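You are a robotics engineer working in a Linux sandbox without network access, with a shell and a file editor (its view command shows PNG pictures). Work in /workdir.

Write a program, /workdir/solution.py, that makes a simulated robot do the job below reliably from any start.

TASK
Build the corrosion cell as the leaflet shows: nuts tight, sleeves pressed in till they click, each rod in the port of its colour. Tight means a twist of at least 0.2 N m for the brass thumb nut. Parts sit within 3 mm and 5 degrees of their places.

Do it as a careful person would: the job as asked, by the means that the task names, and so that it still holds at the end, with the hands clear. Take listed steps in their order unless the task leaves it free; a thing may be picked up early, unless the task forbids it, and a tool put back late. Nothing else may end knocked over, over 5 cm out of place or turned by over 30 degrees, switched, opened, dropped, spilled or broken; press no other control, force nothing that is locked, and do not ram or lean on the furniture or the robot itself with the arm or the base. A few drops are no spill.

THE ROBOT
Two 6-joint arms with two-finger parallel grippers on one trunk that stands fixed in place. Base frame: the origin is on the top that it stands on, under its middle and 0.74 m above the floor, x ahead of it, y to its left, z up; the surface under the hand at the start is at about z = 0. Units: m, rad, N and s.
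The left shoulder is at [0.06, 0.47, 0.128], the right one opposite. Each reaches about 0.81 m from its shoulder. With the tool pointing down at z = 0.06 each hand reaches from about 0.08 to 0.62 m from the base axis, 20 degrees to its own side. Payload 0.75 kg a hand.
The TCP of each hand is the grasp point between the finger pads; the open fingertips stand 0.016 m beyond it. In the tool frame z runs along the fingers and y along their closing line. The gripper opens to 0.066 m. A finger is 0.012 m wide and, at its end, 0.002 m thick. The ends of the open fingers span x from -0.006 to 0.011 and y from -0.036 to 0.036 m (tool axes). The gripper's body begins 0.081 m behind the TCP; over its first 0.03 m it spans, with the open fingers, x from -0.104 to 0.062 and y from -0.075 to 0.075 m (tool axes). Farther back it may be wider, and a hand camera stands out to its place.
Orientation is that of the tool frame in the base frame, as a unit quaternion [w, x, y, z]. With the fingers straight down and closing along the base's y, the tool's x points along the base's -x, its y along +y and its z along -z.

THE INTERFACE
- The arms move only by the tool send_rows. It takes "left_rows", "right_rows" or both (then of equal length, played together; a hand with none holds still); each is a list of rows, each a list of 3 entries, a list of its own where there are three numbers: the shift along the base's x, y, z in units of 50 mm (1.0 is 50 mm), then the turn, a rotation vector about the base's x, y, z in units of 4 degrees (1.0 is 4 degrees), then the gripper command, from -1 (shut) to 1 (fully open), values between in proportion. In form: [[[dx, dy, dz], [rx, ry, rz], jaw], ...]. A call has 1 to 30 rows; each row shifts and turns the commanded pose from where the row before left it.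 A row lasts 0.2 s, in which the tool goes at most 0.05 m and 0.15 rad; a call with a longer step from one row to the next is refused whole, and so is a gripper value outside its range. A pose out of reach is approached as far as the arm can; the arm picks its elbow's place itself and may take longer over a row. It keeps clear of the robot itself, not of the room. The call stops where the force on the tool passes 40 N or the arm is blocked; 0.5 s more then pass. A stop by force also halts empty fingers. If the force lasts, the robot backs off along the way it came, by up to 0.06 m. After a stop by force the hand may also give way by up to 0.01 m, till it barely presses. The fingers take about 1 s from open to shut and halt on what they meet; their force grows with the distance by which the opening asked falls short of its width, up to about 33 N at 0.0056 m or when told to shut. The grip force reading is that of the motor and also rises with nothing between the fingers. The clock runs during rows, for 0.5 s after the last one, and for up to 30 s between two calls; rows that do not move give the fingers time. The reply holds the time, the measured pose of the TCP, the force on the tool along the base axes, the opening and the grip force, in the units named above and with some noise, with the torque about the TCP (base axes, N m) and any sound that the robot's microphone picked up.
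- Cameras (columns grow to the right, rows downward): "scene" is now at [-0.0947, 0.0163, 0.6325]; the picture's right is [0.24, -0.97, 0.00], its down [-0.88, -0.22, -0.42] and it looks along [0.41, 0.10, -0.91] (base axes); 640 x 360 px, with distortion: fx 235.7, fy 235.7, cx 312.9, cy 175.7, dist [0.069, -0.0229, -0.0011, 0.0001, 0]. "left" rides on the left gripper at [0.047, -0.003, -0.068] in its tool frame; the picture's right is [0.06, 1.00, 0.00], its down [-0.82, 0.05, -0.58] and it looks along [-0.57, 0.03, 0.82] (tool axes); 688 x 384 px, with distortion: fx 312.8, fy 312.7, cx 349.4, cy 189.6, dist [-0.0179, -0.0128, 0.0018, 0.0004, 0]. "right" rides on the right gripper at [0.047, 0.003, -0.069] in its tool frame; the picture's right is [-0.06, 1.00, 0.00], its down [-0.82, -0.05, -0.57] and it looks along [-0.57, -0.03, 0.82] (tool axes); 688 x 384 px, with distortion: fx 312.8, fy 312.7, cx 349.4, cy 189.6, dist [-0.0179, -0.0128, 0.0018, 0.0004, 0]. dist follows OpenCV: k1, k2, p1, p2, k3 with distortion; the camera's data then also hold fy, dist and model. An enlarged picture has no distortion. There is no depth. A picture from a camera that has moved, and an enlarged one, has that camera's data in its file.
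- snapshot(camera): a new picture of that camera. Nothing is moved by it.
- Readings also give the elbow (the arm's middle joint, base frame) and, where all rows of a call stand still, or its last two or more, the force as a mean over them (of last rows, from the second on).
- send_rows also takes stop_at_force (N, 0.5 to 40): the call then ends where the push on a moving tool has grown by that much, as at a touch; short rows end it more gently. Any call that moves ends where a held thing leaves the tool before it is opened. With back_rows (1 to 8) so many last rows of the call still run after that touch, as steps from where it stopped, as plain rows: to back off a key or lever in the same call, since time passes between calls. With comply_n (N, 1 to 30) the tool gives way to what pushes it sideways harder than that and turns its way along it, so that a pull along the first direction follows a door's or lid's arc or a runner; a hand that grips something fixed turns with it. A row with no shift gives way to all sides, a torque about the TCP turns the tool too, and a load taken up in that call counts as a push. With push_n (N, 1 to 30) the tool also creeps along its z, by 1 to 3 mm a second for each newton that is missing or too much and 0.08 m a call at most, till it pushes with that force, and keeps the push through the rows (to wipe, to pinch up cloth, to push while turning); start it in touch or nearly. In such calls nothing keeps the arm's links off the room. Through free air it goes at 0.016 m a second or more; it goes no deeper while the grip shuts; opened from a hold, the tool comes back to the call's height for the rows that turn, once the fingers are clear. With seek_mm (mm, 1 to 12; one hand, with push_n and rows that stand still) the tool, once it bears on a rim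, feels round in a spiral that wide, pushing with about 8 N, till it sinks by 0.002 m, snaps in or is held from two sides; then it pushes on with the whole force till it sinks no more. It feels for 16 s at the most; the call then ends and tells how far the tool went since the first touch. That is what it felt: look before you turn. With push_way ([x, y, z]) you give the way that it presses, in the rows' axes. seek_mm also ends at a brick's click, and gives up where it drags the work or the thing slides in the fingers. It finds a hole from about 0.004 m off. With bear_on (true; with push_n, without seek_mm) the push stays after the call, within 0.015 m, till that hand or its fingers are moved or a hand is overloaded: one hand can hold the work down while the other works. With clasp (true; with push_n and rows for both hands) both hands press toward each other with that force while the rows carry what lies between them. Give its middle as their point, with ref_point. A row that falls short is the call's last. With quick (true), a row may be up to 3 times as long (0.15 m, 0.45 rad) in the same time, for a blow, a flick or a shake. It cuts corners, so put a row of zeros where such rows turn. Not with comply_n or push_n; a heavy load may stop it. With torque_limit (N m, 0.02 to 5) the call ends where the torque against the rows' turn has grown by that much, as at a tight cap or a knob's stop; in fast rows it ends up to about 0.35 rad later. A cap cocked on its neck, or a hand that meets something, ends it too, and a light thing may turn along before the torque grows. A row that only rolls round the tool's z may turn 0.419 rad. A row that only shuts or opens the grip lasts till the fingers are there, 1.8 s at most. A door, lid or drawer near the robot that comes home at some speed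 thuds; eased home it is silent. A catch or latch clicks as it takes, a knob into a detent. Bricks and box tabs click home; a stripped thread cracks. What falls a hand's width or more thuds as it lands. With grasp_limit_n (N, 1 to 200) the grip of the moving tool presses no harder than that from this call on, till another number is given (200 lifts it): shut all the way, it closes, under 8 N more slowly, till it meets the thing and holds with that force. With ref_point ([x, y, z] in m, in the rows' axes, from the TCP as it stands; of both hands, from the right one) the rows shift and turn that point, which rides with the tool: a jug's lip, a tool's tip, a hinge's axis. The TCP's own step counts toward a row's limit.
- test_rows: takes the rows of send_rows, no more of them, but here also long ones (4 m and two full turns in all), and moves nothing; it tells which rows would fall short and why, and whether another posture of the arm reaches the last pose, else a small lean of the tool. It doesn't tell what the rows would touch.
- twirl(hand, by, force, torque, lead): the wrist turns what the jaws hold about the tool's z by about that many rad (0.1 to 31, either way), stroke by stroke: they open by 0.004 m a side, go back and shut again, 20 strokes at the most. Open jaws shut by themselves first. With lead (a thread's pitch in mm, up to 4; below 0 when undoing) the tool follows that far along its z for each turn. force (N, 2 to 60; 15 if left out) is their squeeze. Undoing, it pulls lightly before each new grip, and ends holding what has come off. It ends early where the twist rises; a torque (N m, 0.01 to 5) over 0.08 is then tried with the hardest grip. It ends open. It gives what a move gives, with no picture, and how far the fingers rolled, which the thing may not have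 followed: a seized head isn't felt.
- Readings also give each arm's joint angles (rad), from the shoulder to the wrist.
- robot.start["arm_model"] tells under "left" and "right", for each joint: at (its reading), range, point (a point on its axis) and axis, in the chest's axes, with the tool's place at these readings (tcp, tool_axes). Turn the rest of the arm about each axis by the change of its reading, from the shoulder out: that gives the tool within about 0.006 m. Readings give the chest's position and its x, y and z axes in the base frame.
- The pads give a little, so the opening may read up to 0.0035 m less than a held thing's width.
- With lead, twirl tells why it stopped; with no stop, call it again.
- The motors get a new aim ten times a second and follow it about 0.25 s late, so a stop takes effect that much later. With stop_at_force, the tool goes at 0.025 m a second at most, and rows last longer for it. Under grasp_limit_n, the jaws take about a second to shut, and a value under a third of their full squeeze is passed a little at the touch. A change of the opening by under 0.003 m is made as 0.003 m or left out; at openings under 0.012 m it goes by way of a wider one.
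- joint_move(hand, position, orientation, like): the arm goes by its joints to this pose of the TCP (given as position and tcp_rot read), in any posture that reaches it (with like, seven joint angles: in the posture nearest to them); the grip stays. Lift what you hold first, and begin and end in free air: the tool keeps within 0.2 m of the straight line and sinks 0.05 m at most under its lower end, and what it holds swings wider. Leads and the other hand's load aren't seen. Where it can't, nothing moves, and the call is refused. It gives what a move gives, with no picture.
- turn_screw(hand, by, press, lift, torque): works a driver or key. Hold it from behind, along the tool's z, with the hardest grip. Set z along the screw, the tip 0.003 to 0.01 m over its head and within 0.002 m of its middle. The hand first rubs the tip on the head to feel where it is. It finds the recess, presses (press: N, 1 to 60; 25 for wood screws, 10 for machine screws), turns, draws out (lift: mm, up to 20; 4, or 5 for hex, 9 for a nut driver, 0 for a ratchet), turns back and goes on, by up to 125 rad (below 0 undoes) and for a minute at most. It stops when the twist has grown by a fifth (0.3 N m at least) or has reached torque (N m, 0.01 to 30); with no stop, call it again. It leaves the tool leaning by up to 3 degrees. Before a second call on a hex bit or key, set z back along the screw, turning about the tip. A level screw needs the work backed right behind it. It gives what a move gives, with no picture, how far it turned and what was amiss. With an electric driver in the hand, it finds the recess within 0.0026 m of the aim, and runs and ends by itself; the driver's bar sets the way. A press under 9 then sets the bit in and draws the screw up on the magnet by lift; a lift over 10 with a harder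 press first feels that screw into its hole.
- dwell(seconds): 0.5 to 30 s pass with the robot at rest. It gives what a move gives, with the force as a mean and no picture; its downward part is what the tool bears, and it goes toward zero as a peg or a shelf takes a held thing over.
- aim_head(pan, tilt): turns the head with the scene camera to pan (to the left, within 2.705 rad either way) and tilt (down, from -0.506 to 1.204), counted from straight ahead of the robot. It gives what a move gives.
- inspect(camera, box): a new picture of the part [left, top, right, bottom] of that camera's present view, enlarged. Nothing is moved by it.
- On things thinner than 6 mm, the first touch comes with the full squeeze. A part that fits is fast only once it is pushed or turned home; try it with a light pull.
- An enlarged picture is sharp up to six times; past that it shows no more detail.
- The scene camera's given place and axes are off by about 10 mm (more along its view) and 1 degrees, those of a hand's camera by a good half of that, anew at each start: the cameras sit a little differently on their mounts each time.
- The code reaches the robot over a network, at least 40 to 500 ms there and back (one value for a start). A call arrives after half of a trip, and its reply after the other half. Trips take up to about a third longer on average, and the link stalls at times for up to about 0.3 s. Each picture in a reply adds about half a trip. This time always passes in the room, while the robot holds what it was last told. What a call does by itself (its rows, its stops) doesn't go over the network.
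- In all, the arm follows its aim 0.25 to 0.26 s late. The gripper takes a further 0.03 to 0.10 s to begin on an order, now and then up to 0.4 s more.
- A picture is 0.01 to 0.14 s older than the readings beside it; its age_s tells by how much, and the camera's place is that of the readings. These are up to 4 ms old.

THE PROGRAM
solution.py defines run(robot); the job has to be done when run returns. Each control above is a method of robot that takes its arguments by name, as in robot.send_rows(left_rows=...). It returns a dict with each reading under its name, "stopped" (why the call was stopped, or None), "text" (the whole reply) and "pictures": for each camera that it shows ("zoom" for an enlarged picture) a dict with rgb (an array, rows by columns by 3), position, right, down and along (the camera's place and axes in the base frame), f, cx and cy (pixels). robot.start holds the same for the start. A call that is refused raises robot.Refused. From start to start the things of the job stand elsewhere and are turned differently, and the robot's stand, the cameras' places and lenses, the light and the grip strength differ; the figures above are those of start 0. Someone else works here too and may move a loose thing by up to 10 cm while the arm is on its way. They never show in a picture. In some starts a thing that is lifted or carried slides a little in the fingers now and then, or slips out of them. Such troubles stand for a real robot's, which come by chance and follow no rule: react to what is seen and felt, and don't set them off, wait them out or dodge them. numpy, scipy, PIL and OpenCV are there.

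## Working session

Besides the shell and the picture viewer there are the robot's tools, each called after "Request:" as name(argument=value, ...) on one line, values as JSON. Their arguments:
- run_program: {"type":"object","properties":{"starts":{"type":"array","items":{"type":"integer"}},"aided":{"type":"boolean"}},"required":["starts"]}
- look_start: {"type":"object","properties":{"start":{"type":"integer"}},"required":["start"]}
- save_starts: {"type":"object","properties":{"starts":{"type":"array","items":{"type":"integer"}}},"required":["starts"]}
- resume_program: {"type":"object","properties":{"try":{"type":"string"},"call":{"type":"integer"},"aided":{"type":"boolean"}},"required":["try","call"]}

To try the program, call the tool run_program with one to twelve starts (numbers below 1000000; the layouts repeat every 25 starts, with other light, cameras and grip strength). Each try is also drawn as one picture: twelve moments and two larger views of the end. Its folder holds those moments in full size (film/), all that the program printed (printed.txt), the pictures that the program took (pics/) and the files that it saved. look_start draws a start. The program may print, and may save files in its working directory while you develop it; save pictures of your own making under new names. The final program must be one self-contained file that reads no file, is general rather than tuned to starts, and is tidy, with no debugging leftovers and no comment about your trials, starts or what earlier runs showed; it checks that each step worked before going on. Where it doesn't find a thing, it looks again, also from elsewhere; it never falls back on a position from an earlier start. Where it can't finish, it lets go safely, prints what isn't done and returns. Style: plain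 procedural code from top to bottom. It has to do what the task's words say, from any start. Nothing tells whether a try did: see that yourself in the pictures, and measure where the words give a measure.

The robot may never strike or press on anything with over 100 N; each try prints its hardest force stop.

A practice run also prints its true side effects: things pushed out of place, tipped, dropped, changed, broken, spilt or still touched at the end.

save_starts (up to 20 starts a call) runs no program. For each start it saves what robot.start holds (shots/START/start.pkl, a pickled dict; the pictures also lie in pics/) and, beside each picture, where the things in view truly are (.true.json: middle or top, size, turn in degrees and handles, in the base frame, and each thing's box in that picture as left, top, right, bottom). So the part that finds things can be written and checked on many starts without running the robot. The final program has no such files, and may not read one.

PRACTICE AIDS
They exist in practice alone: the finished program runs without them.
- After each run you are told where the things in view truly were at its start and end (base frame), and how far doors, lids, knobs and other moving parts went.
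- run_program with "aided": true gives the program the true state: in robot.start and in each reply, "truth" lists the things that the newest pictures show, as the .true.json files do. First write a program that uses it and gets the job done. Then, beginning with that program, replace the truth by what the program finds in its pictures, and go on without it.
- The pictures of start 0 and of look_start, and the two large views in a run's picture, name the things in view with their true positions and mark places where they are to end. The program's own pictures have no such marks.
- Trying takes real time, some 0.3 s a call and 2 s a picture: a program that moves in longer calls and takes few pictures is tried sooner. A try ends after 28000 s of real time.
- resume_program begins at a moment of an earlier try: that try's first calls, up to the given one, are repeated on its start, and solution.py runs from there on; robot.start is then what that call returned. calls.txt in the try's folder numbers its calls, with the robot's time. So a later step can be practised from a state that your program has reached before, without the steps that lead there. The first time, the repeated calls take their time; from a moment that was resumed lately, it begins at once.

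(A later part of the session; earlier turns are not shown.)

```bash
cd /workdir && cat src/c_vision.py src/e_look.py
```

```text
# ---------------------------------------------------------------- pictures

def given_pose(picture):
    u, _, v = np.linalg.svd(np.c_[picture["right"], picture["down"], picture["along"]])
    return pose(picture["position"], u @ v)


def make_view(picture, camera):
    """A picture with its lens and the pose of its camera."""
    return {"rgb": cv2.GaussianBlur(picture["rgb"].astype(np.float32), (0, 0), 0.7), "camera": camera,
            "f": np.array([picture["f"], picture.get("fy", picture["f"])]),
            "centre": np.array([picture["cx"], picture["cy"]]),
            "dist": np.array(picture.get("dist", np.zeros(5)), float),
            "size": np.array(picture["rgb"].shape[1::-1]), "hidden": None}


def mosaic(tiles, camera, f=950.0):
    """One view made of enlarged pictures that were taken from the same place."""
    corners = np.array([(np.array(c) - (t["cx"], t["cy"])) / t["f"] * f for t in tiles
                        for c in ((0, 0), t["rgb"].shape[1::-1])])
    centre, size = -corners.min(0), np.ptp(corners, axis=0).astype(int)
    total = np.zeros((size[1], size[0], 4), np.float32)
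    for t in tiles:
        s = f / t["f"]
        M = np.array([[s, 0, centre[0] - s * t["cx"]], [0, s, centre[1] - s * t["cy"]]])
        layers = np.dstack([t["rgb"], np.ones(t["rgb"].shape[:2])]).astype(np.float32)
        tile = cv2.warpAffine(layers, M, tuple(size.tolist()))
        both = (tile[..., 3] > 0.99) & (total[..., 3] > 0.99)
        if both.any():
            tile[..., :3] *= (total[both][:, :3] / total[both][:, 3:]).mean(0) / tile[both][:, :3].mean(0)
        total += tile
    picture = {"rgb": total[..., :3] / np.maximum(total[..., 3:], 1e-3), "f": f, "cx": centre[0], "cy": centre[1]}
    return dict(make_view(picture, camera), hidden=(total[..., 3] < 0.5).astype(np.uint8))


def project(view, points):
    """Pixels of points; those far outside the lens's field land far outside the picture."""
    X = (np.asarray(points, float) - view["camera"][:3, 3]) @ view["camera"][:3, :3]
    n = X[..., :2] / np.maximum(X[..., 2:], 0.003)
    x, y, k = n[..., 0], n[..., 1], view["dist"]
    r2 = np.minimum(x * x + y * y, 3.0)
    s = 1 + r2 * (k[0] + r2 * (k[1] + r2 * k[4]))
    xy = np.clip(x * y, -3, 3)
    bent = np.stack([x * s + 2 * k[2] * xy + k[3] * (r2 + 2 * np.minimum(x * x, 3)),
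                     y * s + 2 * k[3] * xy + k[2] * (r2 + 2 * np.minimum(y * y, 3))], -1)
    return np.where(X[..., 2:] > 0.003, view["centre"] + view["f"] * bent, -1e4)


def on_plane(view, pixels, z):
    """Where the rays through these pixels meet the level plane at height z."""
    K = np.array([[view["f"][0], 0, view["centre"][0]], [0, view["f"][1], view["centre"][1]], [0, 0, 1]])
    n = cv2.undistortPoints(np.array(pixels, float).reshape(-1, 1, 2), K, view["dist"]).reshape(-1, 2)
    rays = np.c_[n, np.ones(len(n))] @ view["camera"][:3, :3].T
    eye = view["camera"][:3, 3]
    return eye + rays * ((z - eye[2]) / np.minimum(rays[:, 2], -1e-3))[:, None]


def sample(image, pixels):
    m = np.clip(pixels, -50, 5000).astype(np.float32)
    shape = m.shape[:-1]
    m = m.reshape(-1, shape[-1], 2)
    out = cv2.remap(image, m, None, cv2.INTER_LINEAR, borderMode=cv2.BORDER_REPLICATE)
    return out.reshape(shape + image.shape[2:])


def in_sight(view, pixels, margin=3):
    ok = ((pixels > margin) & (pixels < view["size"] - 1 - margin)).all(-1)
    if view["hidden"] is not None:
        i = np.clip(pixels, 0, view["size"] - 1).astype(int)
        ok &= view["hidden"][i[..., 1], i[..., 0]] == 0
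    return ok


# ---------------------------------------------------------------- fitting edge models
# A model has rims (x, y, z, radius), flanks (x, y, z0, z1, radius) of upright
# cylinders, and solids (x, y, z0, z1, radius) that hide what lies behind them.

def blocked(solids, points, eye):
    """Which points are hidden from the eye by one of these upright cylinders."""
    out = np.zeros(len(points), bool)
    d = eye - points
    dz = np.where(abs(d[:, 2]) < 1e-9, 1e-9, d[:, 2])
    flat = np.maximum((d[:, :2] ** 2).sum(1), 1e-12)
    for x, y, z0, z1, radius in solids:
        a, b = (z0 + 0.3 * MM - points[:, 2]) / dz, (z1 - 0.3 * MM - points[:, 2]) / dz
        first, last = np.maximum(np.minimum(a, b), 0), np.minimum(np.maximum(a, b), 1)
        to = np.array([x, y]) - points[:, :2]
        t = np.clip((to * d[:, :2]).sum(1) / flat, first, np.maximum(first, last))
        out |= (first < last) & (np.linalg.norm(to - t[:, None] * d[:, :2], axis=1) < radius - 0.15 * MM)
    return out


def outline(model, T, view, others=(), spacing=3.0):
    """Visible edge points of a model at pose T: points, tangents (both in its frame) and edge numbers."""
    eye = apply(inverse(T), view["camera"][:3, 3])
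    step = spacing * length(eye - (0, 0, model["middle"])) / view["f"][0]
    points, tangents, numbers = [], [], []
    for x, y, z, radius in model["rims"]:
        a = np.linspace(0, 2 * math.pi, int(np.clip(2 * math.pi * radius / step, 16, 160)), endpoint=False)
        points.append(np.c_[x + radius * np.cos(a), y + radius * np.sin(a), np.full(len(a), z)])
        tangents.append(np.c_[-np.sin(a), np.cos(a), 0 * a])
        numbers.append(np.full(len(a), len(numbers)))
    for x, y, z0, z1, radius in model["flanks"]:
        toward = math.atan2(eye[1] - y, eye[0] - x)
        spread = math.acos(min(1.0, radius / max(math.hypot(eye[0] - x, eye[1] - y), 1e-6)))
        z = np.linspace(z0, z1, int(np.clip((z1 - z0) / step, 4, 30)) if spread > 0.3 else 0)
        both = [np.c_[np.tile(np.add((x, y), polar(radius, toward + s * spread)), (len(z), 1)), z] for s in (1, -1)]
        points.append(np.vstack(both))
        tangents.append(np.repeat([UP, -UP], len(z), axis=0))
        numbers.append(np.full(2 * len(z), len(numbers)))
    points, tangents, numbers = np.vstack(points), np.vstack(tangents), np.concatenate(numbers)
    ok = ~blocked(model["solids"], points, eye) & in_sight(view, project(view, apply(T, points)))
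    for solids, S in others:
        wider = [(x, y, z0 - MM, z1 + MM, r + MM) for x, y, z0, z1, r in solids]
        ok &= ~blocked(wider, apply(inverse(S) @ T, points), apply(inverse(S), view["camera"][:3, 3]))
    return points[ok], tangents[ok], numbers[ok]


def edge_normals(view, T, points, tangents):
    pixels = project(view, apply(T, points))
    along = project(view, apply(T, points + 1e-4 * tangents)) - pixels
    normals = np.c_[along[:, 1], -along[:, 0]]
    return pixels, normals / np.maximum(np.linalg.norm(normals, axis=1), 1e-9)[:, None]


def find_edges(view, pixels, normals, reach):
    """Offset and contrast of the clearest edge near each pixel, along its normal."""
    t = np.arange(-reach - 1, reach + 1.01, 0.5)
    profile = sample(view["rgb"], pixels[:, None] + normals[:, None] * t[:, None])
    level = profile.mean((1, 2))[:, None]
    slope = np.linalg.norm(profile[:, 3:] - profile[:, :-3], axis=2) / np.sqrt(level / 100 + 0.15)
    t = t[:-3] + 0.75
    peak = np.zeros_like(slope)
    peak[:, 1:-1] = slope[:, 1:-1] * (slope[:, 1:-1] >= slope[:, 2:]) * (slope[:, 1:-1] > slope[:, :-2])
    i = np.clip((np.sqrt(peak) / (1 + (t / reach) ** 2)).argmax(1), 1, len(t) - 2)
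    k = np.arange(len(pixels))
    a, b, c = slope[k, i - 1], slope[k, i], slope[k, i + 1]
    return t[i] + 0.25 * np.clip((a - c) / np.minimum(a - 2 * b + c, -1e-6), -1, 1), peak[k, i]


def fit_edges(views, edges_of, guess, doubt, reach, faint=6.0):
    """Moves a pose from the guess till the edges lie on the pictures' edges.

    doubt is the guess's spread along and about its own axes, reach the widest
    search in metres. Returns the pose, the share of edge points that were met
    and the pose's covariance.
    """
    doubt = np.maximum(np.array(doubt, float), 1e-7)
    T, share, weight = guess, 0.0, np.diag(1 / doubt ** 2)
    for part in (1.0, 1.0, 0.6, 0.35, 0.2, 0.1, 0.0, 0.0):
        rows, offsets, trust, scales = [], [], [], []
        for view in views:
            points, tangents = edges_of(T, view)[:2]
            if len(points) < 6:
                continue
            distance = length(apply(T, points.mean(0)) - view["camera"][:3, 3])
            window = max(2.0, part * reach * view["f"][0] / distance)
            pixels, normals = edge_normals(view, T, points, tangents)
            offset, contrast = find_edges(view, pixels, normals, window)
            rows.append(np.stack([((project(view, apply(nudged(T, 1e-5 * e), points)) - pixels) * normals).sum(1)
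                                  for e in np.eye(6)], 1) / 1e-5)
            offsets.append(offset)
            trust.append(np.clip(contrast / faint - 0.5, 0, 1))
            scales.append(np.full(len(points), window / 3))
        if not rows:
            return guess, 0.0, np.diag(doubt ** 2)
        J, offset, trust, scale = np.vstack(rows), *map(np.concatenate, (offsets, trust, scales))
        back, x = difference(T, guess), np.zeros(6)
        for widen in (3, 2, 1, 1, 1):
            w = trust / (1 + ((offset - J @ x) / (scale * widen)) ** 2) ** 2 / (3 * scale) ** 2
            weight = J.T @ (J * w[:, None]) + np.diag(1 / doubt ** 2)
            x = np.linalg.solve(weight, J.T @ (w * offset) + back / doubt ** 2)
        T = nudged(T, x)
        share = float(((abs(offset - J @ x) < 1.0) & (trust > 0.3)).mean()) * min(1.0, len(offset) / 30)
    return T, share, np.linalg.inv(weight)


def fit_model(views, model, guess, doubt, reach, others=()):
    return fit_edges(views, lambda T, view: outline(model, T, view, others), guess, doubt, reach, model["faint"])


def evidence(view, model, T, others):
    """How many edge points a model at T explains, beyond what clutter would; those out of sight count against it."""
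    points, tangents, _ = outline(model, T, view, others)
    if len(points) < 12:
        return 0.0
    pixels, normals = edge_normals(view, T, points, tangents)
    aside = max(4, 1.5 * MM * view["f"][0] / length(apply(T, points.mean(0)) - view["camera"][:3, 3]))
    offsets, contrasts = np.stack([find_edges(view, pixels + normals * d, normals, 2.5) for d in (0, aside, -aside)], 1)
    met = (abs(offsets) < 1.2) * np.clip(contrasts / (2 * model["faint"]), 0, 1)
    whole = len(outline(model, T, dict(view, hidden=None, centre=view["centre"] + 2000, size=view["size"] + 4000))[0])
    return float(((1, -0.25, -0.25) @ met - 0.4).sum()) - 0.12 * (whole - len(points))


def edge_scores(view, model, T, shifts, blur, others=()):
    """How well the model's edges meet the picture's when it is shifted by each of these."""
    points, tangents, _ = outline(model, T, view, others)
    if len(points) < 12:
        return np.zeros(len(shifts))
    some = np.linspace(0, len(points) - 1, min(len(points), 110)).astype(int)
    normals = edge_normals(view, T, points[some], tangents[some])[1]
    pixels = project(view, apply(T, points[some]) + shifts[:, None])
    low = np.clip(pixels.min((0, 1)) - 4 * blur, 0, view["size"] - 8).astype(int)
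    high = np.clip(pixels.max((0, 1)) + 4 * blur, low + 8, view["size"]).astype(int)
    soft = np.sqrt(cv2.GaussianBlur(view["rgb"][low[1]:high[1], low[0]:high[0]], (0, 0), blur) + 15) * 20
    du, dv = (sample(cv2.Sobel(soft, cv2.CV_32F, *d) / 8 * blur * 2.5, pixels - low) for d in ((1, 0), (0, 1)))
    across = np.linalg.norm(du * normals[:, :1] + dv * normals[:, 1:], axis=2)
    along = np.linalg.norm(du * normals[:, 1:] - dv * normals[:, :1], axis=2)
    seen = in_sight(view, pixels)
    return (np.tanh((across - along) / (2 * model["faint"])) * seen).sum(1) / np.maximum(seen.sum(1), 0.7 * len(some))


def search_model(view, model, guess, radius, doubt, others=(), alternatives=(), count=4):
    """Fits of a model at the best matching places within a radius of the guess or its alternatives, the best first."""
    distance = length(apply(guess, (0, 0, model["middle"])) - view["camera"][:3, 3])
    step = max(radius / 45, 0.8 * MM, 1.5 * distance / view["f"][0])
    ticks = np.arange(-int(radius / step), int(radius / step) + 1) * step
    shifts = np.array([(x, y, 0) for x in ticks for y in ticks if math.hypot(x, y) <= radius])
    blur, starts = max(1.0, 0.6 * step * view["f"][0] / distance), []
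    for T in (guess, *alternatives):
        scores = edge_scores(view, model, T, shifts, blur, others)
        for _ in range(count):
            i = scores.argmax()
            starts.append((scores[i], shifted(T, shifts[i])))
            scores[np.linalg.norm(shifts - shifts[i], axis=1) < 3 * step] = -1
    starts.sort(key=lambda start: -start[0])
    fits = [fit_model([view], model, T, doubt, 2 * step + doubt[2] / 2, others) for _, T in starts[:count]]
    return sorted(fits, key=lambda fit: -fit[1])


# ---------------------------------------------------------------- the hand cameras

UPRIGHT = 0.004                 # how far, in rad, a standing part may seem to lean to a calibrated camera
LOOK = np.array([-0.31, 0.0, 0.951])    # the line of sight, in the tool's axes, that stays clear of the fingers


def finger_mask(view, hand, opening):
    mask = np.zeros(view["size"][::-1], np.uint8)
    for s in (1, -1):
        corners = [(x * MM, s * (y * MM + opening / 2), (16 - h) * MM) for h in (0, 20, 40, 58)
                   for x in finger_section(h)[:2] for y in finger_section(h)[2:]]
        pixels = np.clip(project(view, apply(hand, corners)), -4000, 4000)
        cv2.fillConvexPoly(mask, cv2.convexHull(pixels.astype(np.int32)), 1)
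    return cv2.dilate(mask, np.ones((3, 3), np.uint8), iterations=2 + int(view["f"][0] / 300))


def zoom_box(view, points, least):
    """The box of a camera's whole picture that holds these points, at least `least` pixels wide."""
    pixels = np.clip(project(view, points), 0, view["size"])
    shape = view["size"] / view["size"][0]
    span = min(view["size"][0], max(least, *((np.ptp(pixels, axis=0) + 16) / shape))) * shape
    corner = np.clip((pixels.min(0) + pixels.max(0) - span) / 2, 0, view["size"] - span)
    return [int(v) for v in (*corner, *(corner + span))]


def look(arm, points=None):
    """A calibrated view from the hand's camera, enlarged on these points if some are given."""
    side, robot = arm["side"], arm["robot"]
    box = None
    if points is not None:
        box = zoom_box(make_view(robot.start["pictures"][side], camera_at(arm)), points, 120)
    if box is None or box[2] - box[0] > 600:
        picture = listen(arm, robot.snapshot(camera=side))["pictures"][side]
    else:
        picture = listen(arm, robot.inspect(camera=side, box=box))["pictures"]["zoom"]
    q = backward(side, given_pose(picture) @ inverse(CAMERA_MOUNT[side]))
    if q is not None and abs(q - arm["q"]).max() < 0.03:
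        arm["q"] = q
    view = make_view(picture, camera_at(arm))
    view["q"] = arm["q"]
    view["hidden"] = finger_mask(view, hand_at(arm), arm["width"])
    return view


def extent(kind, T, margin=0.0):
    """The corners of a box round a part."""
    r, top = MODELS[kind]["radius"] + margin, MODELS[kind]["top"]
    return apply(T, [polar(r, a) + (z,) for a in np.arange(8) * math.pi / 4 for z in (0, top)])


def finger_edges(opening):
    t = np.linspace(0.08, 0.95, 16)[:, None]
    lines = [(edge + (0, opening / 2, 0)) * (1, s, 1) for s in (1, -1) for edge in FINGER_EDGES]
    return (np.vstack([a + (b - a) * t for a, b in lines]),
            np.vstack([np.tile((b - a) / length(b - a), (len(t), 1)) for a, b in lines]))


def calibrate_fingers(arm):
    """Finds the fingers in the hand's own camera, which sits differently on its mount each time."""
    side, views = arm["side"], []
    for opening in (0.02, FULL_OPENING):
        set_opening(arm, opening)
        picture = arm["robot"].inspect(camera=side, box=[170, 90, 530, 290])["pictures"]["zoom"]
        views.append(dict(make_view(picture, CAMERA_MOUNT[side]), edges=finger_edges(arm["width"])))
    guesses = [pose(CAMERA_MOUNT[side][:3, :3] @ (u, v, 0)) for u in (0, -0.007, 0.007) for v in (0, -0.007, 0.007)]
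    T, share, _ = max((fit_edges(views, lambda T, view: view["edges"], guess, [0.007] * 3 + [0.012] * 3, 0.006, 12)
                       for guess in guesses), key=lambda fit: fit[1])
    if share < 0.6:
        return False
    arm["mount"] = arm["fingers"] = inverse(T) @ CAMERA_MOUNT[side]
    return True


def robust_fit(misfit, x, priors):
    """Gauss-Newton steps on residuals in units of their spread; large ones, but for the priors, count less."""
    for _ in range(3):
        r = misfit(x)
        J = np.stack([(misfit(x + 1e-5 * e) - r) / 1e-5 for e in np.eye(len(x))], 1)
        w = np.ones(len(r))
        for _ in range(5):
            step = np.linalg.lstsq(J * w[:, None], -r * w, rcond=None)[0]
            w[priors:] = (1 + ((r + J @ step)[priors:] / 2.5) ** 2) ** -0.5
        x = x + step
    return x


def calibrate_arm(arm):
    """Fits the joints' offsets and the camera's mount to all sightings of large parts so far."""
    side, sightings = arm["side"], arm["sightings"]
    marks = {s["mark"]: inverse(arm["base"]) @ camera_at(arm, s["q"]) @ s["seen"] for s in sightings}
    spread = np.array([0.001, 0.006, 0.008, 0.04, 0.04, 0.04, 0.002, 0.001, 0.003, 0.005, 0.008, 0.005])

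    def unpack(x):
        places = {mark: upright(T[0, 3] + d[0], T[1, 3] + d[1], 0, yaw_of(T) + d[2])
                  for (mark, T), d in zip(marks.items(), x[12:].reshape(-1, 3))}
        return x[:6], nudged(np.eye(4), x[6:12]) @ arm["fingers"], places

    def misfit(x):
        offsets, mount, places = unpack(x)
        return np.concatenate([x[:12] / spread] + [
            s["weight"] @ difference(s["seen"], inverse(forward(side, s["q"] + offsets) @ mount)
                                     @ raised(places[s["mark"]], s["z"])) for s in sightings])

    x = np.r_[arm["offsets"], difference(np.eye(4), arm["mount"] @ inverse(arm["fingers"])), np.zeros(3 * len(marks))]
    arm["offsets"], arm["mount"], places = unpack(robust_fit(misfit, x, 12))
    return {mark: arm["base"] @ T for mark, T in places.items()}


def add_sighting(arm, view, T, covariance, mark, z=0.0):
    floor = np.diag([0.2 * MM] * 3 + [0.001] * 3) ** 2
    arm["sightings"].append({"q": view["q"], "seen": inverse(view["camera"]) @ T, "mark": mark, "z": z,
                             "weight": np.linalg.inv(np.linalg.cholesky(covariance + floor))})
    return calibrate_arm(arm)[mark]


def viewpoint(arm, target, distance, heading=0.0, pitch=0.0, margin=0.02):
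    """A clear pose that has the camera look at a point, with about this heading (from the arm's own) and pitch."""
    side, balls, around = arm["side"], balls_of(arm), obstacles(arm["things"], [arm["load"]])
    wishes = [(abs(turn) + 2.5 * abs(lean) + 12 * far, turn, lean, far)
              for turn in np.arange(-9, 9) * 20 * DEG for lean in np.arange(-3, 5) * 10 * DEG for far in (0, 0.04, 0.09)]
    best = None
    for cost, turn, lean, far in sorted(wishes):
        if best is not None and cost >= best[0]:
            break
        R = tool_axes(bearing(side, target) + heading + turn, pitch + lean)
        T = pose(target - R @ (LOOK * (distance + far) + CAMERA_MOUNT[side][:3, 3]), R)
        q = joints_for(arm, T)
        if q is not None and (best is None or cost + strain(q) < best[0]):
            if clearance(side, q, T, balls, around) > margin:
                best = (cost + strain(q), T)
    if best is None:
        raise Trouble("the %s arm finds no place to look from" % side)
    return best[1]


def screens(things, part):
    """The things near a part that may hide some of it."""
    return [(MODELS[t["kind"]]["solids"], t["pose"]) for t in things
            if t is not part and t["kind"] in MODELS and t["pose"] is not None and apart(t["pose"], part["pose"]) < 0.2]
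```

```bash
cd /workdir && cat src/d_motion.py
```

```text
# ---------------------------------------------------------------- moving

ENCODER_STEP = 2 * math.pi / 4096
DITHER = (1.6, -1.4, 1.2, -1.0, 0.8, -0.5, 0.0)
SHOULDER_JOINT = np.eye(6)[1]
STIFFNESS = np.array([43, 240, 210, 10, 30, 9])     # of the joints, in N m/rad
SMALL_PARTS = 0.018         # a route keeps above this height, for parts that have not been seen


class Trouble(Exception):
    """A step did not work out as planned."""


def new_arm(robot, side, things, sounds):
    arm = {"robot": robot, "side": side, "things": things, "sounds": sounds, "opening": FULL_OPENING, "load": None,
           "grip": None, "base": np.eye(4), "offsets": np.zeros(6), "mount": CAMERA_MOUNT[side], "parked": False,
           "fingers": CAMERA_MOUNT[side], "sightings": [], "bias": np.zeros(6), "drift": np.zeros(3)}
    take_reply(arm, robot.start)
    lose_command(arm)
    return arm


def listen(arm, reply):
    for line in reply["text"].splitlines():
        if "heard" in line:
            arm["sounds"] += re.findall(r"snap|click|pop", line)
    return reply


def clicks(arm):
    """How many push fits have been heard to click home and not to pop out again."""
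    return len(arm["sounds"]) - 2 * arm["sounds"].count("pop")


def take_reply(arm, reply):
    side = arm["side"]
    q = np.array(reply[side + "_joint angles"])[[0, 1, 3, 4, 5, 6]]
    arm["q"] = np.round(q / ENCODER_STEP) * ENCODER_STEP * ((-1, 1, 1, -1, 1, -1) if side == "left" else 1)
    arm["width"] = reply[side + "_gripper_width"]
    arm["force"] = np.array(reply[side + "_ft_force"])
    arm["reply"] = reply
    return listen(arm, reply)


def hand_at(arm, q=None):
    """Where the hand truly is at these joint readings (the latest, if none are given)."""
    return arm["base"] @ forward(arm["side"], (arm["q"] if q is None else q) + arm["offsets"])


def camera_at(arm, q=None):
    return hand_at(arm, q) @ arm["mount"]


def joints_for(arm, T):
    """The joint readings that put the hand at T; None if the arm cannot take them."""
    q = backward(arm["side"], inverse(arm["base"]) @ T)
    if q is None or (q < JOINT_LOW).any() or (q > JOINT_HIGH).any():
        return None
    rail = apply(T, RAIL) - SHOULDER[arm["side"]]
    if ((np.hypot(rail[:, 0], rail[:, 1]) < KEEP_OUT) & (rail[:, 2] < 0.05)).any():
        return None
    return q - arm["offsets"]


def need_joints(arm, T):
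    q = joints_for(arm, T)
    if q is None:
        raise Trouble("a pose is out of the %s arm's reach" % arm["side"])
    return q


def strain(q):
    """How awkward a posture is: nearly stretched, twisted or close to a joint's end."""
    return (6 * max(0, 0.8 - q[2]) ** 2 + 25 * max(0, 0.56 - q[2]) + 0.3 * q[3] ** 2 + 0.02 * q[5] ** 2
            + 8 * max(0, abs(q[5]) - 2.8) + 8 * max(0, q[4] - 2.05) + 3 * max(0, 0.6 - q[4])
            + 6 * max(0, q[2] - 2.65) + 4 * max(0, -1.3 - q[1]))


def leverage(q):
    """The lever, in m, with which the arm's weight bears on its shoulder."""
    return (rot_y(q[1]) @ UPPER_ARM)[0] + 0.62 * FOREARM * math.sin(q[1] + q[2])


def friction(q):
    """How far each joint trails its command, in rad."""
    return np.array([2.5, 3.3 + 35 * abs(leverage(q)), 8, 3.3, 4.5, 2]) * 0.001


def command_for(arm, q):
    """The pose to command so that the sagging joints come to rest at q."""
    return forward(arm["side"], q - arm["bias"] - np.array([0, 68 * leverage(q) - 2, 6, 0, 2.5, 0]) * 0.001)


def lose_command(arm):
    """After a stop the arm holds about the pose that it stood in, but its command is not known exactly."""
    arm["aim"], arm["command"], arm["sure"] = arm["q"].copy(), command_for(arm, arm["q"]), False


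def regain_command(arm):
    """Sets the commanded pose outright, in free air."""
    side, arm["bias"] = arm["side"], np.zeros(6)
    T = command_for(arm, arm["aim"])
    x, y, z, w = Rotation.from_matrix(T[:3, :3]).as_quat().tolist()
    try:
        reply = arm["robot"].joint_move(hand=side, position=T[:3, 3].tolist(), orientation=[w, x, y, z],
                                        like=list(arm["reply"][side + "_joint angles"]))
        arm["sure"] = not take_reply(arm, reply)["stopped"]
    except arm["robot"].Refused:
        pass
    arm["command"] = T


def rows_between(poses, opening):
    """Rows that lead through these poses."""
    rows, jaw = [], float(np.clip(2 * opening / FULL_OPENING - 1, -1, 1))
    for A, B in zip(poses, poses[1:]):
        shift, turn = B[:3, 3] - A[:3, 3], rot_log(B[:3, :3] @ A[:3, :3].T)
        rolls = length(shift) < 1e-9 and length(np.cross(turn, A[:3, 2])) < 1e-9
        n = max(1, math.ceil(max(length(shift) / 0.048, length(turn) / (0.41 if rolls else 0.145))))
        rows += [[np.round(shift / n / 0.05, 7).tolist(), np.round(turn / n / (4 * DEG), 7).tolist(), jaw]] * n
    return rows


def play(arm, path, **options):
    """Runs the joints through a path, a row for each step. Returns why it stopped, or None."""
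    commands = [arm["command"]] + [command_for(arm, q) for q in path]
    rows, arm["parked"] = rows_between(commands, arm["opening"]), False
    for i in range(0, len(rows), 30):
        reply = take_reply(arm, arm["robot"].send_rows(**{arm["side"] + "_rows": rows[i:i + 30]}, **options))
        if reply["stopped"] or "push_n" in options or "out of reach" in reply["text"]:
            lose_command(arm)
            return reply["stopped"]
    arm["aim"], arm["command"] = np.array(path[-1]), commands[-1]
    return None


def play_freely(arm, path):
    stopped = play(arm, path)
    if stopped:
        raise Trouble("the %s arm was stopped on its way: %s" % (arm["side"], stopped))


def set_opening(arm, opening, **options):
    arm["opening"] = opening
    return play(arm, [arm["aim"]], **options)


def shut(arm, force=200):
    set_opening(arm, 0.0, grasp_limit_n=force)


def roll(arm, to, step=0.4, **options):
    """Turns the last joint alone."""
    start = arm["aim"][5]
    angles = np.linspace(start, to, 1 + math.ceil(abs(to - start) / step + 1e-6))
    return play(arm, [np.r_[arm["aim"][:5], a] for a in angles], **options)


def learn_sag(arm, gain):
    """Takes over a share of the gap between the joints' readings and what the command should give."""
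    gap = gain * (arm["q"] - arm["aim"])
    arm["aim"], arm["bias"] = arm["aim"] + gap, arm["bias"] + gap


def against_friction(start, path):
    """The path with each joint led by its friction while it moves, and centred again at the end."""
    steps = np.diff(np.vstack([start] + list(path)), axis=0)
    lead = friction(path[-1]) * np.tanh(steps * len(path) / 0.002)
    return list(np.array(path) + lead) + [path[-1] + lead[-1], path[-1]]


def straight_path(arm, A, B, step):
    shift, turn = B[:3, 3] - A[:3, 3], rot_log(B[:3, :3] @ A[:3, :3].T)
    n = max(1, math.ceil(max(length(shift) / step, length(turn) / (step * 5))))
    return [need_joints(arm, pose(A[:3, 3] + shift * t, rot_exp(turn * t) @ A[:3, :3]))
            for t in np.arange(1, n + 1) / n]


def glide(arm, T, step=0.012):
    """Moves the hand straight to T."""
    play_freely(arm, against_friction(arm["aim"], straight_path(arm, hand_at(arm, arm["aim"]), T, step)))


def lift(arm, height):
    """Raises the hand from where it stands: straight while the arm reaches, and the rest at the shoulder."""
    T = hand_at(arm)
    straight = next(h for h in np.linspace(height, 0, 9) if h == 0 or joints_for(arm, raised(T, h)) is not None)
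    if straight > 0:
        glide(arm, raised(T, straight), 0.01)
    if straight < height:
        play_freely(arm, [arm["aim"] - SHOULDER_JOINT * (height - straight) * t for t in (0.7, 1.4, 2.1)])


def settle(arm, T, level=1.0 * MM, height=1.5 * MM, tries=4):
    """Corrects the hand till it reads as being at T."""
    for attempt in range(tries):
        error = hand_at(arm)[:3, 3] - T[:3, 3]
        if length(error[:2]) < level and abs(error[2]) < height:
            return
        learn_sag(arm, 0.9 if attempt == 0 else 0.6)
        glide(arm, T)


def balls_of(arm):
    balls = hand_points(max(arm["opening"], arm["width"]))
    return balls if arm["load"] is None else np.vstack([balls, load_points(arm["load"]["kind"], arm["grip"])])


def ways_up(arm, q, gap):
    """Ever longer chains of postures that rise from q: straight where that is clear, else aslant or at the shoulder."""
    chains = [[q]]
    for height in (0.04, 0.04, 0.05, 0.06, 0.07):
        last = chains[-1][-1]
        sideways = [(0, 0)] + [polar(0.4 * height, a) for a in np.arange(6) * math.pi / 3]
        ups = [joints_for(arm, shifted(hand_at(arm, last), (x, y, height))) for x, y in sideways]
        ups = [up for up in ups if up is not None and up[2] > 0.45 and abs(up - last).max() < 0.8]
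        ups.append(last + (0, -0.12, 0, 0, min(0.1, max(0, 2.12 - last[4])), 0))
        rooms = [min(0.025, gap(up), 0.006 + gap((last + up) / 2), 0.009 + gap((3 * last + up) / 4)) for up in ups]
        chains.append(chains[-1] + [next(up for up, room in zip(ups, rooms) if room > max(rooms) - 0.003)])
    return chains


def route(arm, goal):
    """Joint waypoints to the goal that keep clear of everything, by way of raised poses where needed."""
    side, start, balls = arm["side"], arm["aim"], balls_of(arm)
    tubes, boxes = obstacles(arm["things"], [arm["load"]])
    around = np.vstack([tubes, (0, 0, -1, SMALL_PARTS, 9, -1)]), boxes
    gap = lambda q: clearance(side, q, hand_at(arm, q), balls, around)
    ends = [(hand_at(arm, q)[:3, 3], min(gap(q), 0.015) - 0.002) for q in (start, goal)]

    @functools.cache
    def is_clear(a, b, margin):
        a, b = np.array(a), np.array(b)
        n = 2 + int(length((b - a) * (0.6, 0.6, 0.45, 0.2, 0.22, 0.11)) / 0.012)
        for t in sorted(np.arange(1, n + 1) / n, key=lambda t: (t * 7.3) % 1):
            q = a + (b - a) * t
            p = hand_at(arm, q)[:3, 3]
            if gap(q) < min([margin] + [g + 0.15 * max(0, length(p - e) - 0.02) for e, g in ends]):
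                return False
        return True

    ups, downs = ways_up(arm, start, gap), ways_up(arm, goal, gap)
    for across, rising in ((0.022, 0.022), (0.022, 0.008), (0.022, 0.0), (0.01, 0.0), (0.003, -0.003)):
        for i, j in sorted(np.ndindex(6, 6), key=lambda ij: (sum(ij), abs(ij[0] - ij[1]))):
            way = ups[i] + downs[j][::-1]
            legs = [(tuple(a), tuple(b)) for a, b in zip(way, way[1:])]
            if is_clear(*legs.pop(i), across) and all(is_clear(*leg, rising) for leg in legs):
                note('route',across,rising,(i,j,[round(gap(q)*1e3) for q in way])) if rising<0.02 else 0
                return way
    raise Trouble("the %s arm finds no clear way" % side)


def travel_joints(arm, goal):
    """Goes to a posture by a clear route, easing in and out."""
    way = np.array(route(arm, goal))
    marks = [0.0]
    for a, b in zip(way, way[1:]):
        A, B = forward(arm["side"], a), forward(arm["side"], b)
        marks.append(marks[-1] + max(1e-6, length(B[:3, 3] - A[:3, 3]) / 0.04, abs(b - a).max() / 0.14))
    n = math.ceil(marks[-1] * (1.0 if arm["load"] is None else 1.3)) + 3
    pace = np.minimum(1.0, np.minimum(np.arange(1, n + 1), np.arange(n, 0, -1)) / 3)
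    at = np.cumsum(pace) / pace.sum() * marks[-1]
    path = np.stack([np.interp(at, marks, way[:, j]) for j in range(6)], 1)
    shake = [goal + (friction(goal) + 0.0015) * a for a in DITHER[2:]]
    if arm["sure"]:
        play_freely(arm, list(path[:-1]) + shake)
    else:
        play_freely(arm, path)
        regain_command(arm)
        play_freely(arm, shake)
    learn_sag(arm, 0.8)


def travel(arm, T):
    park(arm["other"])
    travel_joints(arm, need_joints(arm, T))


def park(arm):
    """Lifts the arm out of the other's way and of the scene camera's view."""
    if not arm["parked"]:
        travel_joints(arm, np.array([0.55 if arm["side"] == "left" else -0.55, -0.35, 1.5, 0.0, 1.75, 0.0]))
        arm["parked"] = True
```

```bash
cd /workdir && cat src/f_find.py
```

```text
# ---------------------------------------------------------------- finding the parts in a view

BENCH = (-0.04, 0.68, -0.62, 0.64)      # the part of the bench within the arms' reach: least and most x and y
CELL = 2 * MM                           # the pixel of a map of the bench
SURE = {"jar": 0.45, "nut": 0.5}       # the share of a model's edges that has to be met, where it is not 0.7

# Hue and its spread in degrees, least and most saturation, least and most value.
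COLOURS = {
    "bench": (139, 9, 0.14, 0.3, 0.5, 1.3), "glass": (140, 22, 0.09, 0.42, 0.45, 1.3),
    "steel": (185, 29, 0.06, 0.3, 0.4, 1.15), "white": (0, 180, 0, 0.135, 0.95, 9), "black": (0, 180, 0, 0.14, 0, 0.62),
    "brass": (48, 22, 0.13, 1, 0.25, 9), "orange": (15, 8, 0.45, 1, 0.5, 9), "red": (3, 9, 0.5, 1, 0.35, 9),
    "yellow": (50, 9, 0.6, 1, 0.5, 9), "green": (131, 14, 0.45, 1, 0.3, 9), "blue": (216, 14, 0.4, 1, 0.3, 9),
    "purple": (268, 20, 0.28, 1, 0.3, 9)}

# How a part looks from above: the colours that it may show, and in mm at which height and between which radii.
SPOTS = {"stand": (["steel"], 14, 0, 77), "gasket": (["orange"], 8, 43, 57), "lid": (["white"], 10, 48, 78),
         "nut": (["brass", "white"], 10, 5, 13), "sleeve": (["black"], 14, 0, 10),
         **{colour + " rod": ([colour], 8, 0, 9) for colour, _ in PORTS}}


def painted(view, colour):
    """Which pixels have a colour, with the light set such that the green bench looks as usual."""
    if "hsv" not in view:
        few = view["rgb"][::4, ::4].reshape(-1, 3)
        green = few[(few[:, 1] > 1.08 * few[:, 0]) & (few[:, 1] > few[:, 2]) & (few[:, 1] > 45)]
        bench = np.median(green, axis=0) if len(green) > 200 else np.array([150.0, 185.0, 160.0])
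        view["hsv"] = cv2.cvtColor((view["rgb"] / bench * (0.81, 1.0, 0.87)).astype(np.float32), cv2.COLOR_RGB2HSV)
    hue, spread, s0, s1, v0, v1 = COLOURS[colour]
    h, s, v = cv2.split(view["hsv"])
    return ((abs((h - hue + 180) % 360 - 180) <= spread) & (s >= s0) & (s <= s1) & (v >= v0) & (v <= v1)).astype(np.float32)


def bench_map(view, layer, z):
    """A layer of the picture laid out on the level plane at height z; zero where that is out of sight."""
    x, y = np.meshgrid(np.arange(*BENCH[:2], CELL), np.arange(*BENCH[2:], CELL))
    pixels = project(view, np.dstack([x, y, np.full(x.shape, z)]))
    return sample(layer, pixels) * in_sight(view, pixels)


def map_place(score):
    row, column = np.unravel_index(score.argmax(), score.shape)
    return np.array([BENCH[0] + column * CELL, BENCH[2] + row * CELL])


def kernel_axes(reach, yaw=0.0):
    ticks = np.arange(-int(reach / CELL), int(reach / CELL) + 1) * CELL
    x, y = np.meshgrid(ticks, ticks)
    return x * math.cos(yaw) + y * math.sin(yaw), y * math.cos(yaw) - x * math.sin(yaw)


def mean_under(layer, kernel):
    kernel = kernel.astype(np.float32) / np.count_nonzero(kernel)
    return cv2.filter2D(layer, -1, kernel, borderType=cv2.BORDER_CONSTANT)


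def colour_score(view, name, foot):
    """A map of how well a part's colour fills its shape and not the ring round it."""
    colours, z, hole, radius = SPOTS[name]
    r = np.hypot(*kernel_axes((1.3 * radius + 10) * MM)) / MM
    body, ring = (r >= hole) & (r <= radius), (r > 1.15 * radius + 4) & (r <= 1.3 * radius + 10)
    seen = bench_map(view, np.ones(view["size"][::-1], np.float32), foot + z * MM)
    layers = [bench_map(view, painted(view, colour), foot + z * MM) for colour in colours]
    return np.max([mean_under(layer, body) / np.maximum(mean_under(seen, body), 0.6)
                   - mean_under(layer, ring) / np.maximum(mean_under(seen, ring), 0.3) for layer in layers], axis=0)


def glass_score(view):
    """A map of how clearly the bench darkens inside the two rims of a jar."""
    x, y = kernel_axes(0.056)
    rim = (abs(np.hypot(x, y) - 0.05) < 0.0025) / 0.05
    shade, score = np.log(cv2.GaussianBlur(view["rgb"][..., 0], (0, 0), 1) + 10), 0
    for z in (0.001, 0.081):
        level = cv2.GaussianBlur(bench_map(view, shade, z), (0, 0), 0.8)
        dx, dy = (cv2.Sobel(level, cv2.CV_32F, *d) / 8 for d in ((1, 0), (0, 1)))
        weight = cv2.erode(bench_map(view, painted(view, "glass"), z), np.ones((5, 5))) / np.hypot(np.hypot(dx, dy), 0.012)
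        score = score + (mean_under(dx * weight, x * rim) + mean_under(dy * weight, y * rim)) / 2
    return score


def spots(view, name, count, foot):
    """The places where a part of this name may be, the clearest first."""
    score, radius = (glass_score(view), 50) if name == "jar" else (colour_score(view, name, foot), SPOTS[name][3])
    places = []
    while len(places) < count and score.max() > 0.2:
        places.append(map_place(score))
        row, column = np.unravel_index(score.argmax(), score.shape)
        cv2.circle(score, (int(column), int(row)), int(1.35 * radius * MM / CELL), 0, -1)
    return places


def likely_turns(view, kind, T):
    """How a keyed part may be turned: the lid by the colours of its ports, the stand by its studs."""
    turns = np.arange(120) * 3 * DEG
    poses = [T @ upright(0, 0, 0, turn) for turn in turns]
    if kind == "lid":
        ring = np.array([polar(11, a) + (0,) for a in np.arange(8) * math.pi / 4])
        scores = sum(sample(painted(view, colour), project(view, [apply(P, (port + ring) * MM) for P in poses])).sum(1)
                     for colour, port in PORTS[1:])
        return [turns[np.convolve(np.tile(scores, 3), np.hanning(7), "same")[120:240].argmax()]]
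    studs = dict(MODELS[kind], rims=MODELS[kind]["rims"][2:])
    scores = np.array([edge_scores(view, studs, P, np.zeros((1, 3)), 1.5)[0] for P in poses])
    best = turns[scores.argmax()]
    return [best + a * DEG for a in (0, 110, 125, -110, -125)]


def fit_part(view, kind, guess, radius, lean, others=()):
    """Fits a standing part within a radius of a guess, however it is turned. Returns pose, share and covariance."""
    model, keyed = MODELS[kind], kind in KEYED
    doubt = [0.004, 0.004, 0.3 * lean, lean, lean, 0.05 if keyed else 0]
    plain = dict(model, rims=model["rims"][:2], flanks=[]) if keyed else model
    fit = search_model(view, plain, guess, radius, doubt, others)[0]
    if not keyed:
        return fit
    fits = [fit_model([view], model, fit[0] @ upright(0, 0, 0, turn), doubt, 0.004, others)
            for turn in likely_turns(view, kind, fit[0])]
    return max(fits, key=lambda fit: fit[1])


def find_parts(view, kind, count, things, foot=0.0):
    """Poses of up to so many parts of one kind that stand where nothing is known to be."""
    model, found = MODELS[kind], []
    taken = [(t["pose"], MODELS[t["kind"]]["radius"]) for t in things if t["kind"] in MODELS and t["pose"] is not None]
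    for place in spots(view, kind, count + (14 if model["radius"] < 0.02 else 3), foot):
        guess = upright(*place, foot)
        T, share, _ = fit_part(view, kind, guess, 0.006 + 0.25 * model["radius"], 0.025, screens(things, {"pose": guess}))
        note('  spot',kind,place*1e3,fmt(T),'%.2f'%share)
        middle = on_plane(view, project(view, apply(T, (0, 0, model["middle"]))), foot + model["middle"])[0]
        T = upright(*middle[:2], foot, yaw_of(T))
        if share > SURE.get(kind, 0.7) and all(apart(T, P) > 0.75 * (model["radius"] + radius) for P, radius in taken):
            found.append(T)
            taken.append((T, model["radius"]))
        if len(found) == count:
            break
    return found


def best_placing(score_of, yaws, least):
    scores = [(score.max(), map_place(score), yaw) for yaw in yaws for score in [score_of(yaw)]]
    best, place, yaw = max(scores, key=lambda entry: entry[0])
    note('  placing',place*1e3,yaw/DEG,'%.2f'%best)
    return upright(*place, 0, yaw) if best > least else None


def find_leaflet(view):
    """The middle of the leaflet's lower edge; its x points behind the leaflet."""
    paper, bench = (bench_map(view, painted(view, colour), 0.0) for colour in ("white", "bench"))

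    def score_of(yaw):
        x, y = kernel_axes(0.26, yaw)
        sheet = (x > 0) & (x < 0.03) & (abs(y) < 0.215)
        return mean_under(paper - bench, sheet) - mean_under(paper, (abs(x) < 0.03) & (abs(y) < 0.255) & ~sheet)

    return best_placing(score_of, np.arange(-15, 16) * 2 * DEG, 0.15)


def cap_map(view, colour):
    """Where a rod with a cap of this colour seems to stand in the rack."""
    layer = bench_map(view, painted(view, colour), HANDLING[rod_kind(colour)]["height"] + 0.005)
    return mean_under(layer, np.hypot(*kernel_axes(0.01)) < 0.009)


def find_rack(view):
    """The rack's pose, from its dark body and the row of caps above it."""
    caps = np.max([cap_map(view, colour) for colour in {colour for colour, _ in PORTS}], axis=0)
    dark = bench_map(view, painted(view, "black"), 0.04)

    def score_of(yaw):
        x, y = kernel_axes(0.17, yaw)
        slots = np.min([np.hypot(x, y - slot) for slot in RACK_SLOTS], axis=0) < 0.004
        body, ends = (abs(x) < 0.02) & (abs(y) < 0.138), (abs(x) < 0.02) & (abs(abs(y) - 0.155) < 0.01)
        return mean_under(caps, slots) + mean_under(dark, body) - 0.5 * mean_under(dark, ends)

    return best_placing(score_of, np.arange(-45, 45) * 2 * DEG, 0.7)


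def find_rods(view, rack, rods):
    """Gives those of the rods whose colour shows above a slot of the rack their pose."""
    places = apply(rack, [(0, slot, 0.042 - RACK_DEPTH) for slot in RACK_SLOTS])
    cells = ((places[:, :2] - (BENCH[0], BENCH[2])) / CELL)[None]
    match = np.array([sample(cv2.dilate(cap_map(view, rod["colour"]), np.ones((9, 9))), cells)[0] for rod in rods])
    note('  rods',match.max(1))
    for i, j in zip(*linear_sum_assignment(-match * [[1.0 if rod["pose"] is None else 1.1] for rod in rods])):
        if match[i, j] > 0.3:
            rods[i]["pose"] = pose(places[j])


def tube_points(tubes):
    return [[np.add((x, y), polar(radius + MM, a)).tolist() + [z] for a in np.arange(16) * math.pi / 8 for z in (z0, z1)]
            for x, y, z0, z1, radius, _ in tubes]


def hiding(view, things):
    """The view with the robot's feet and these things blanked out, but for what shows through the jar."""
    shapes = tube_points(ROBOT_FEET)
    for thing in things:
        T, kind = thing["pose"], thing["kind"]
        if T is None or kind == "jar":
            continue
        if kind == "leaflet":
            shapes.append(apply(T, [(x, y, z) for x, z in ((0, 0), (0.17, 0.27)) for y in (-0.22, 0.22)]))
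        elif kind == "rack":
            shapes.append(apply(T, lattice(-0.021, 0.021, -0.14, 0.14, 0, 0.043, 1)))
        else:
            shapes += [apply(T, points) for points in tube_points(MODELS[kind]["tubes"])]
    hidden = np.zeros(view["size"][::-1], np.uint8) if view["hidden"] is None else view["hidden"].copy()
    for points in shapes:
        pixels = project(view, points)
        pixels = np.clip(pixels[pixels[:, 0] > -1e4], -4000, 6000)
        if len(pixels) > 2:
            cv2.fillConvexPoly(hidden, cv2.convexHull(pixels.astype(np.int32)), 1)
    return dict(view, hidden=hidden)


def take_stock(things, view, whole=True):
    """Looks in a view, of the whole bench or of a part of it, for the things that have no pose; the large ones first."""
    leaflet, rack, mark = the(things, "leaflet"), the(things, "rack"), cell_mark(things)
    if leaflet["pose"] is None:
        leaflet["pose"] = find_leaflet(view)
    for kind in ("lid", "cell", "gasket", "rod", "jar") + (("nut", "sleeve") if whole else ()):
        lost = [thing for thing in ([mark] if kind == "cell" else loose(things, kind)) if thing["pose"] is None]
        if lost and kind == "rod":
            before_leaflet = hiding(view, [thing for thing in things if thing["kind"] in ("stand", "lid")])
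            found = find_rack(before_leaflet) if whole or rack["pose"] is None else None
            rack["pose"] = rack["pose"] if found is None else found
            if rack["pose"] is not None:
                standing = [rod for rod in loose(things, "rod") if rod["pose"] is None or not fallen(rod["pose"])]
                find_rods(before_leaflet, rack["pose"], standing)
        elif lost:
            foot = mark["seat"][2, 3] if kind == "cell" else 0.0
            for thing, T in zip(lost, find_parts(hiding(view, things), lost[0]["kind"], len(lost), things, foot)):
                set_pose(things, thing, T)


# ---------------------------------------------------------------- small parts that may have fallen

LEVELS = np.array([0, 15.4, 42, 104]) * MM      # of the bench, the stand's foot, the rack and the lid

# How a part may come to rest: its tilt in degrees, in how many directions, and how much that is favoured.
LIES = [(0, 1, 1.0), (180, 1, 1.0), (90, 24, 1.0), (25, 8, 0.85), (155, 8, 0.85)]
ROD_LIES = [(88, 36, 1.0), (75, 36, 1.0), (100, 36, 1.0), (60, 36, 0.85)]


def stray_places(view, part, things):
    """The places, on the bench or on other things, where a patch of a small part's colour shows in a view."""
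    view = hiding(view, [thing for thing in things if thing["kind"] in SMALL + ("leaflet",)])
    places = np.array([(*spot, level) for level in LEVELS for spot in spots(view, part["name"], 8, level)]).reshape(-1, 3)
    ring = np.array([polar(0.03, a) + (0,) for a in HEADINGS])
    on_bench = lambda place: sample(painted(view, "bench"), project(view, place + ring)[None]).mean() > 0.3
    return [place for place, gap in zip(places, distances(places + 0.008 * UP, obstacles(things)))
            if gap > -0.002 and (on_bench(place) if place[2] == 0 else gap < 0.014)]


def fit_any_way(view, kind, place, radius, others):
    """Fits a small part that stands or lies near a place. Returns the evidence for it, its pose and its share."""
    model, fits = MODELS[kind], []
    for tilt, count, favour in ROD_LIES if "rod" in kind else LIES:
        guess, *more = [resting(kind, rot_z(a) @ rot_y(tilt * DEG), place) for a in np.arange(count) * 2 * math.pi / count]
        lean, starts = (0.15, 6) if more else (0.02, 3)
        for T, share, _ in search_model(view, model, guess, radius, [0.004] * 3 + [lean, lean, 0], others, more, starts):
            afloat = np.clip(100 * (abs(LEVELS - lowest(kind, T)).min() - 2 * MM), 0, 0.4)
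            fits.append((evidence(view, model, T, others) * favour * (1 - afloat), T, share))
    note('  any way',[(round(e),round(s,2),round(tilt_of(T)/DEG),round(lowest(kind,T)*1e3)) for e,T,s in sorted(fits,key=lambda f:-f[0])[:5]])
    return max(fits, key=lambda fit: fit[0])
```

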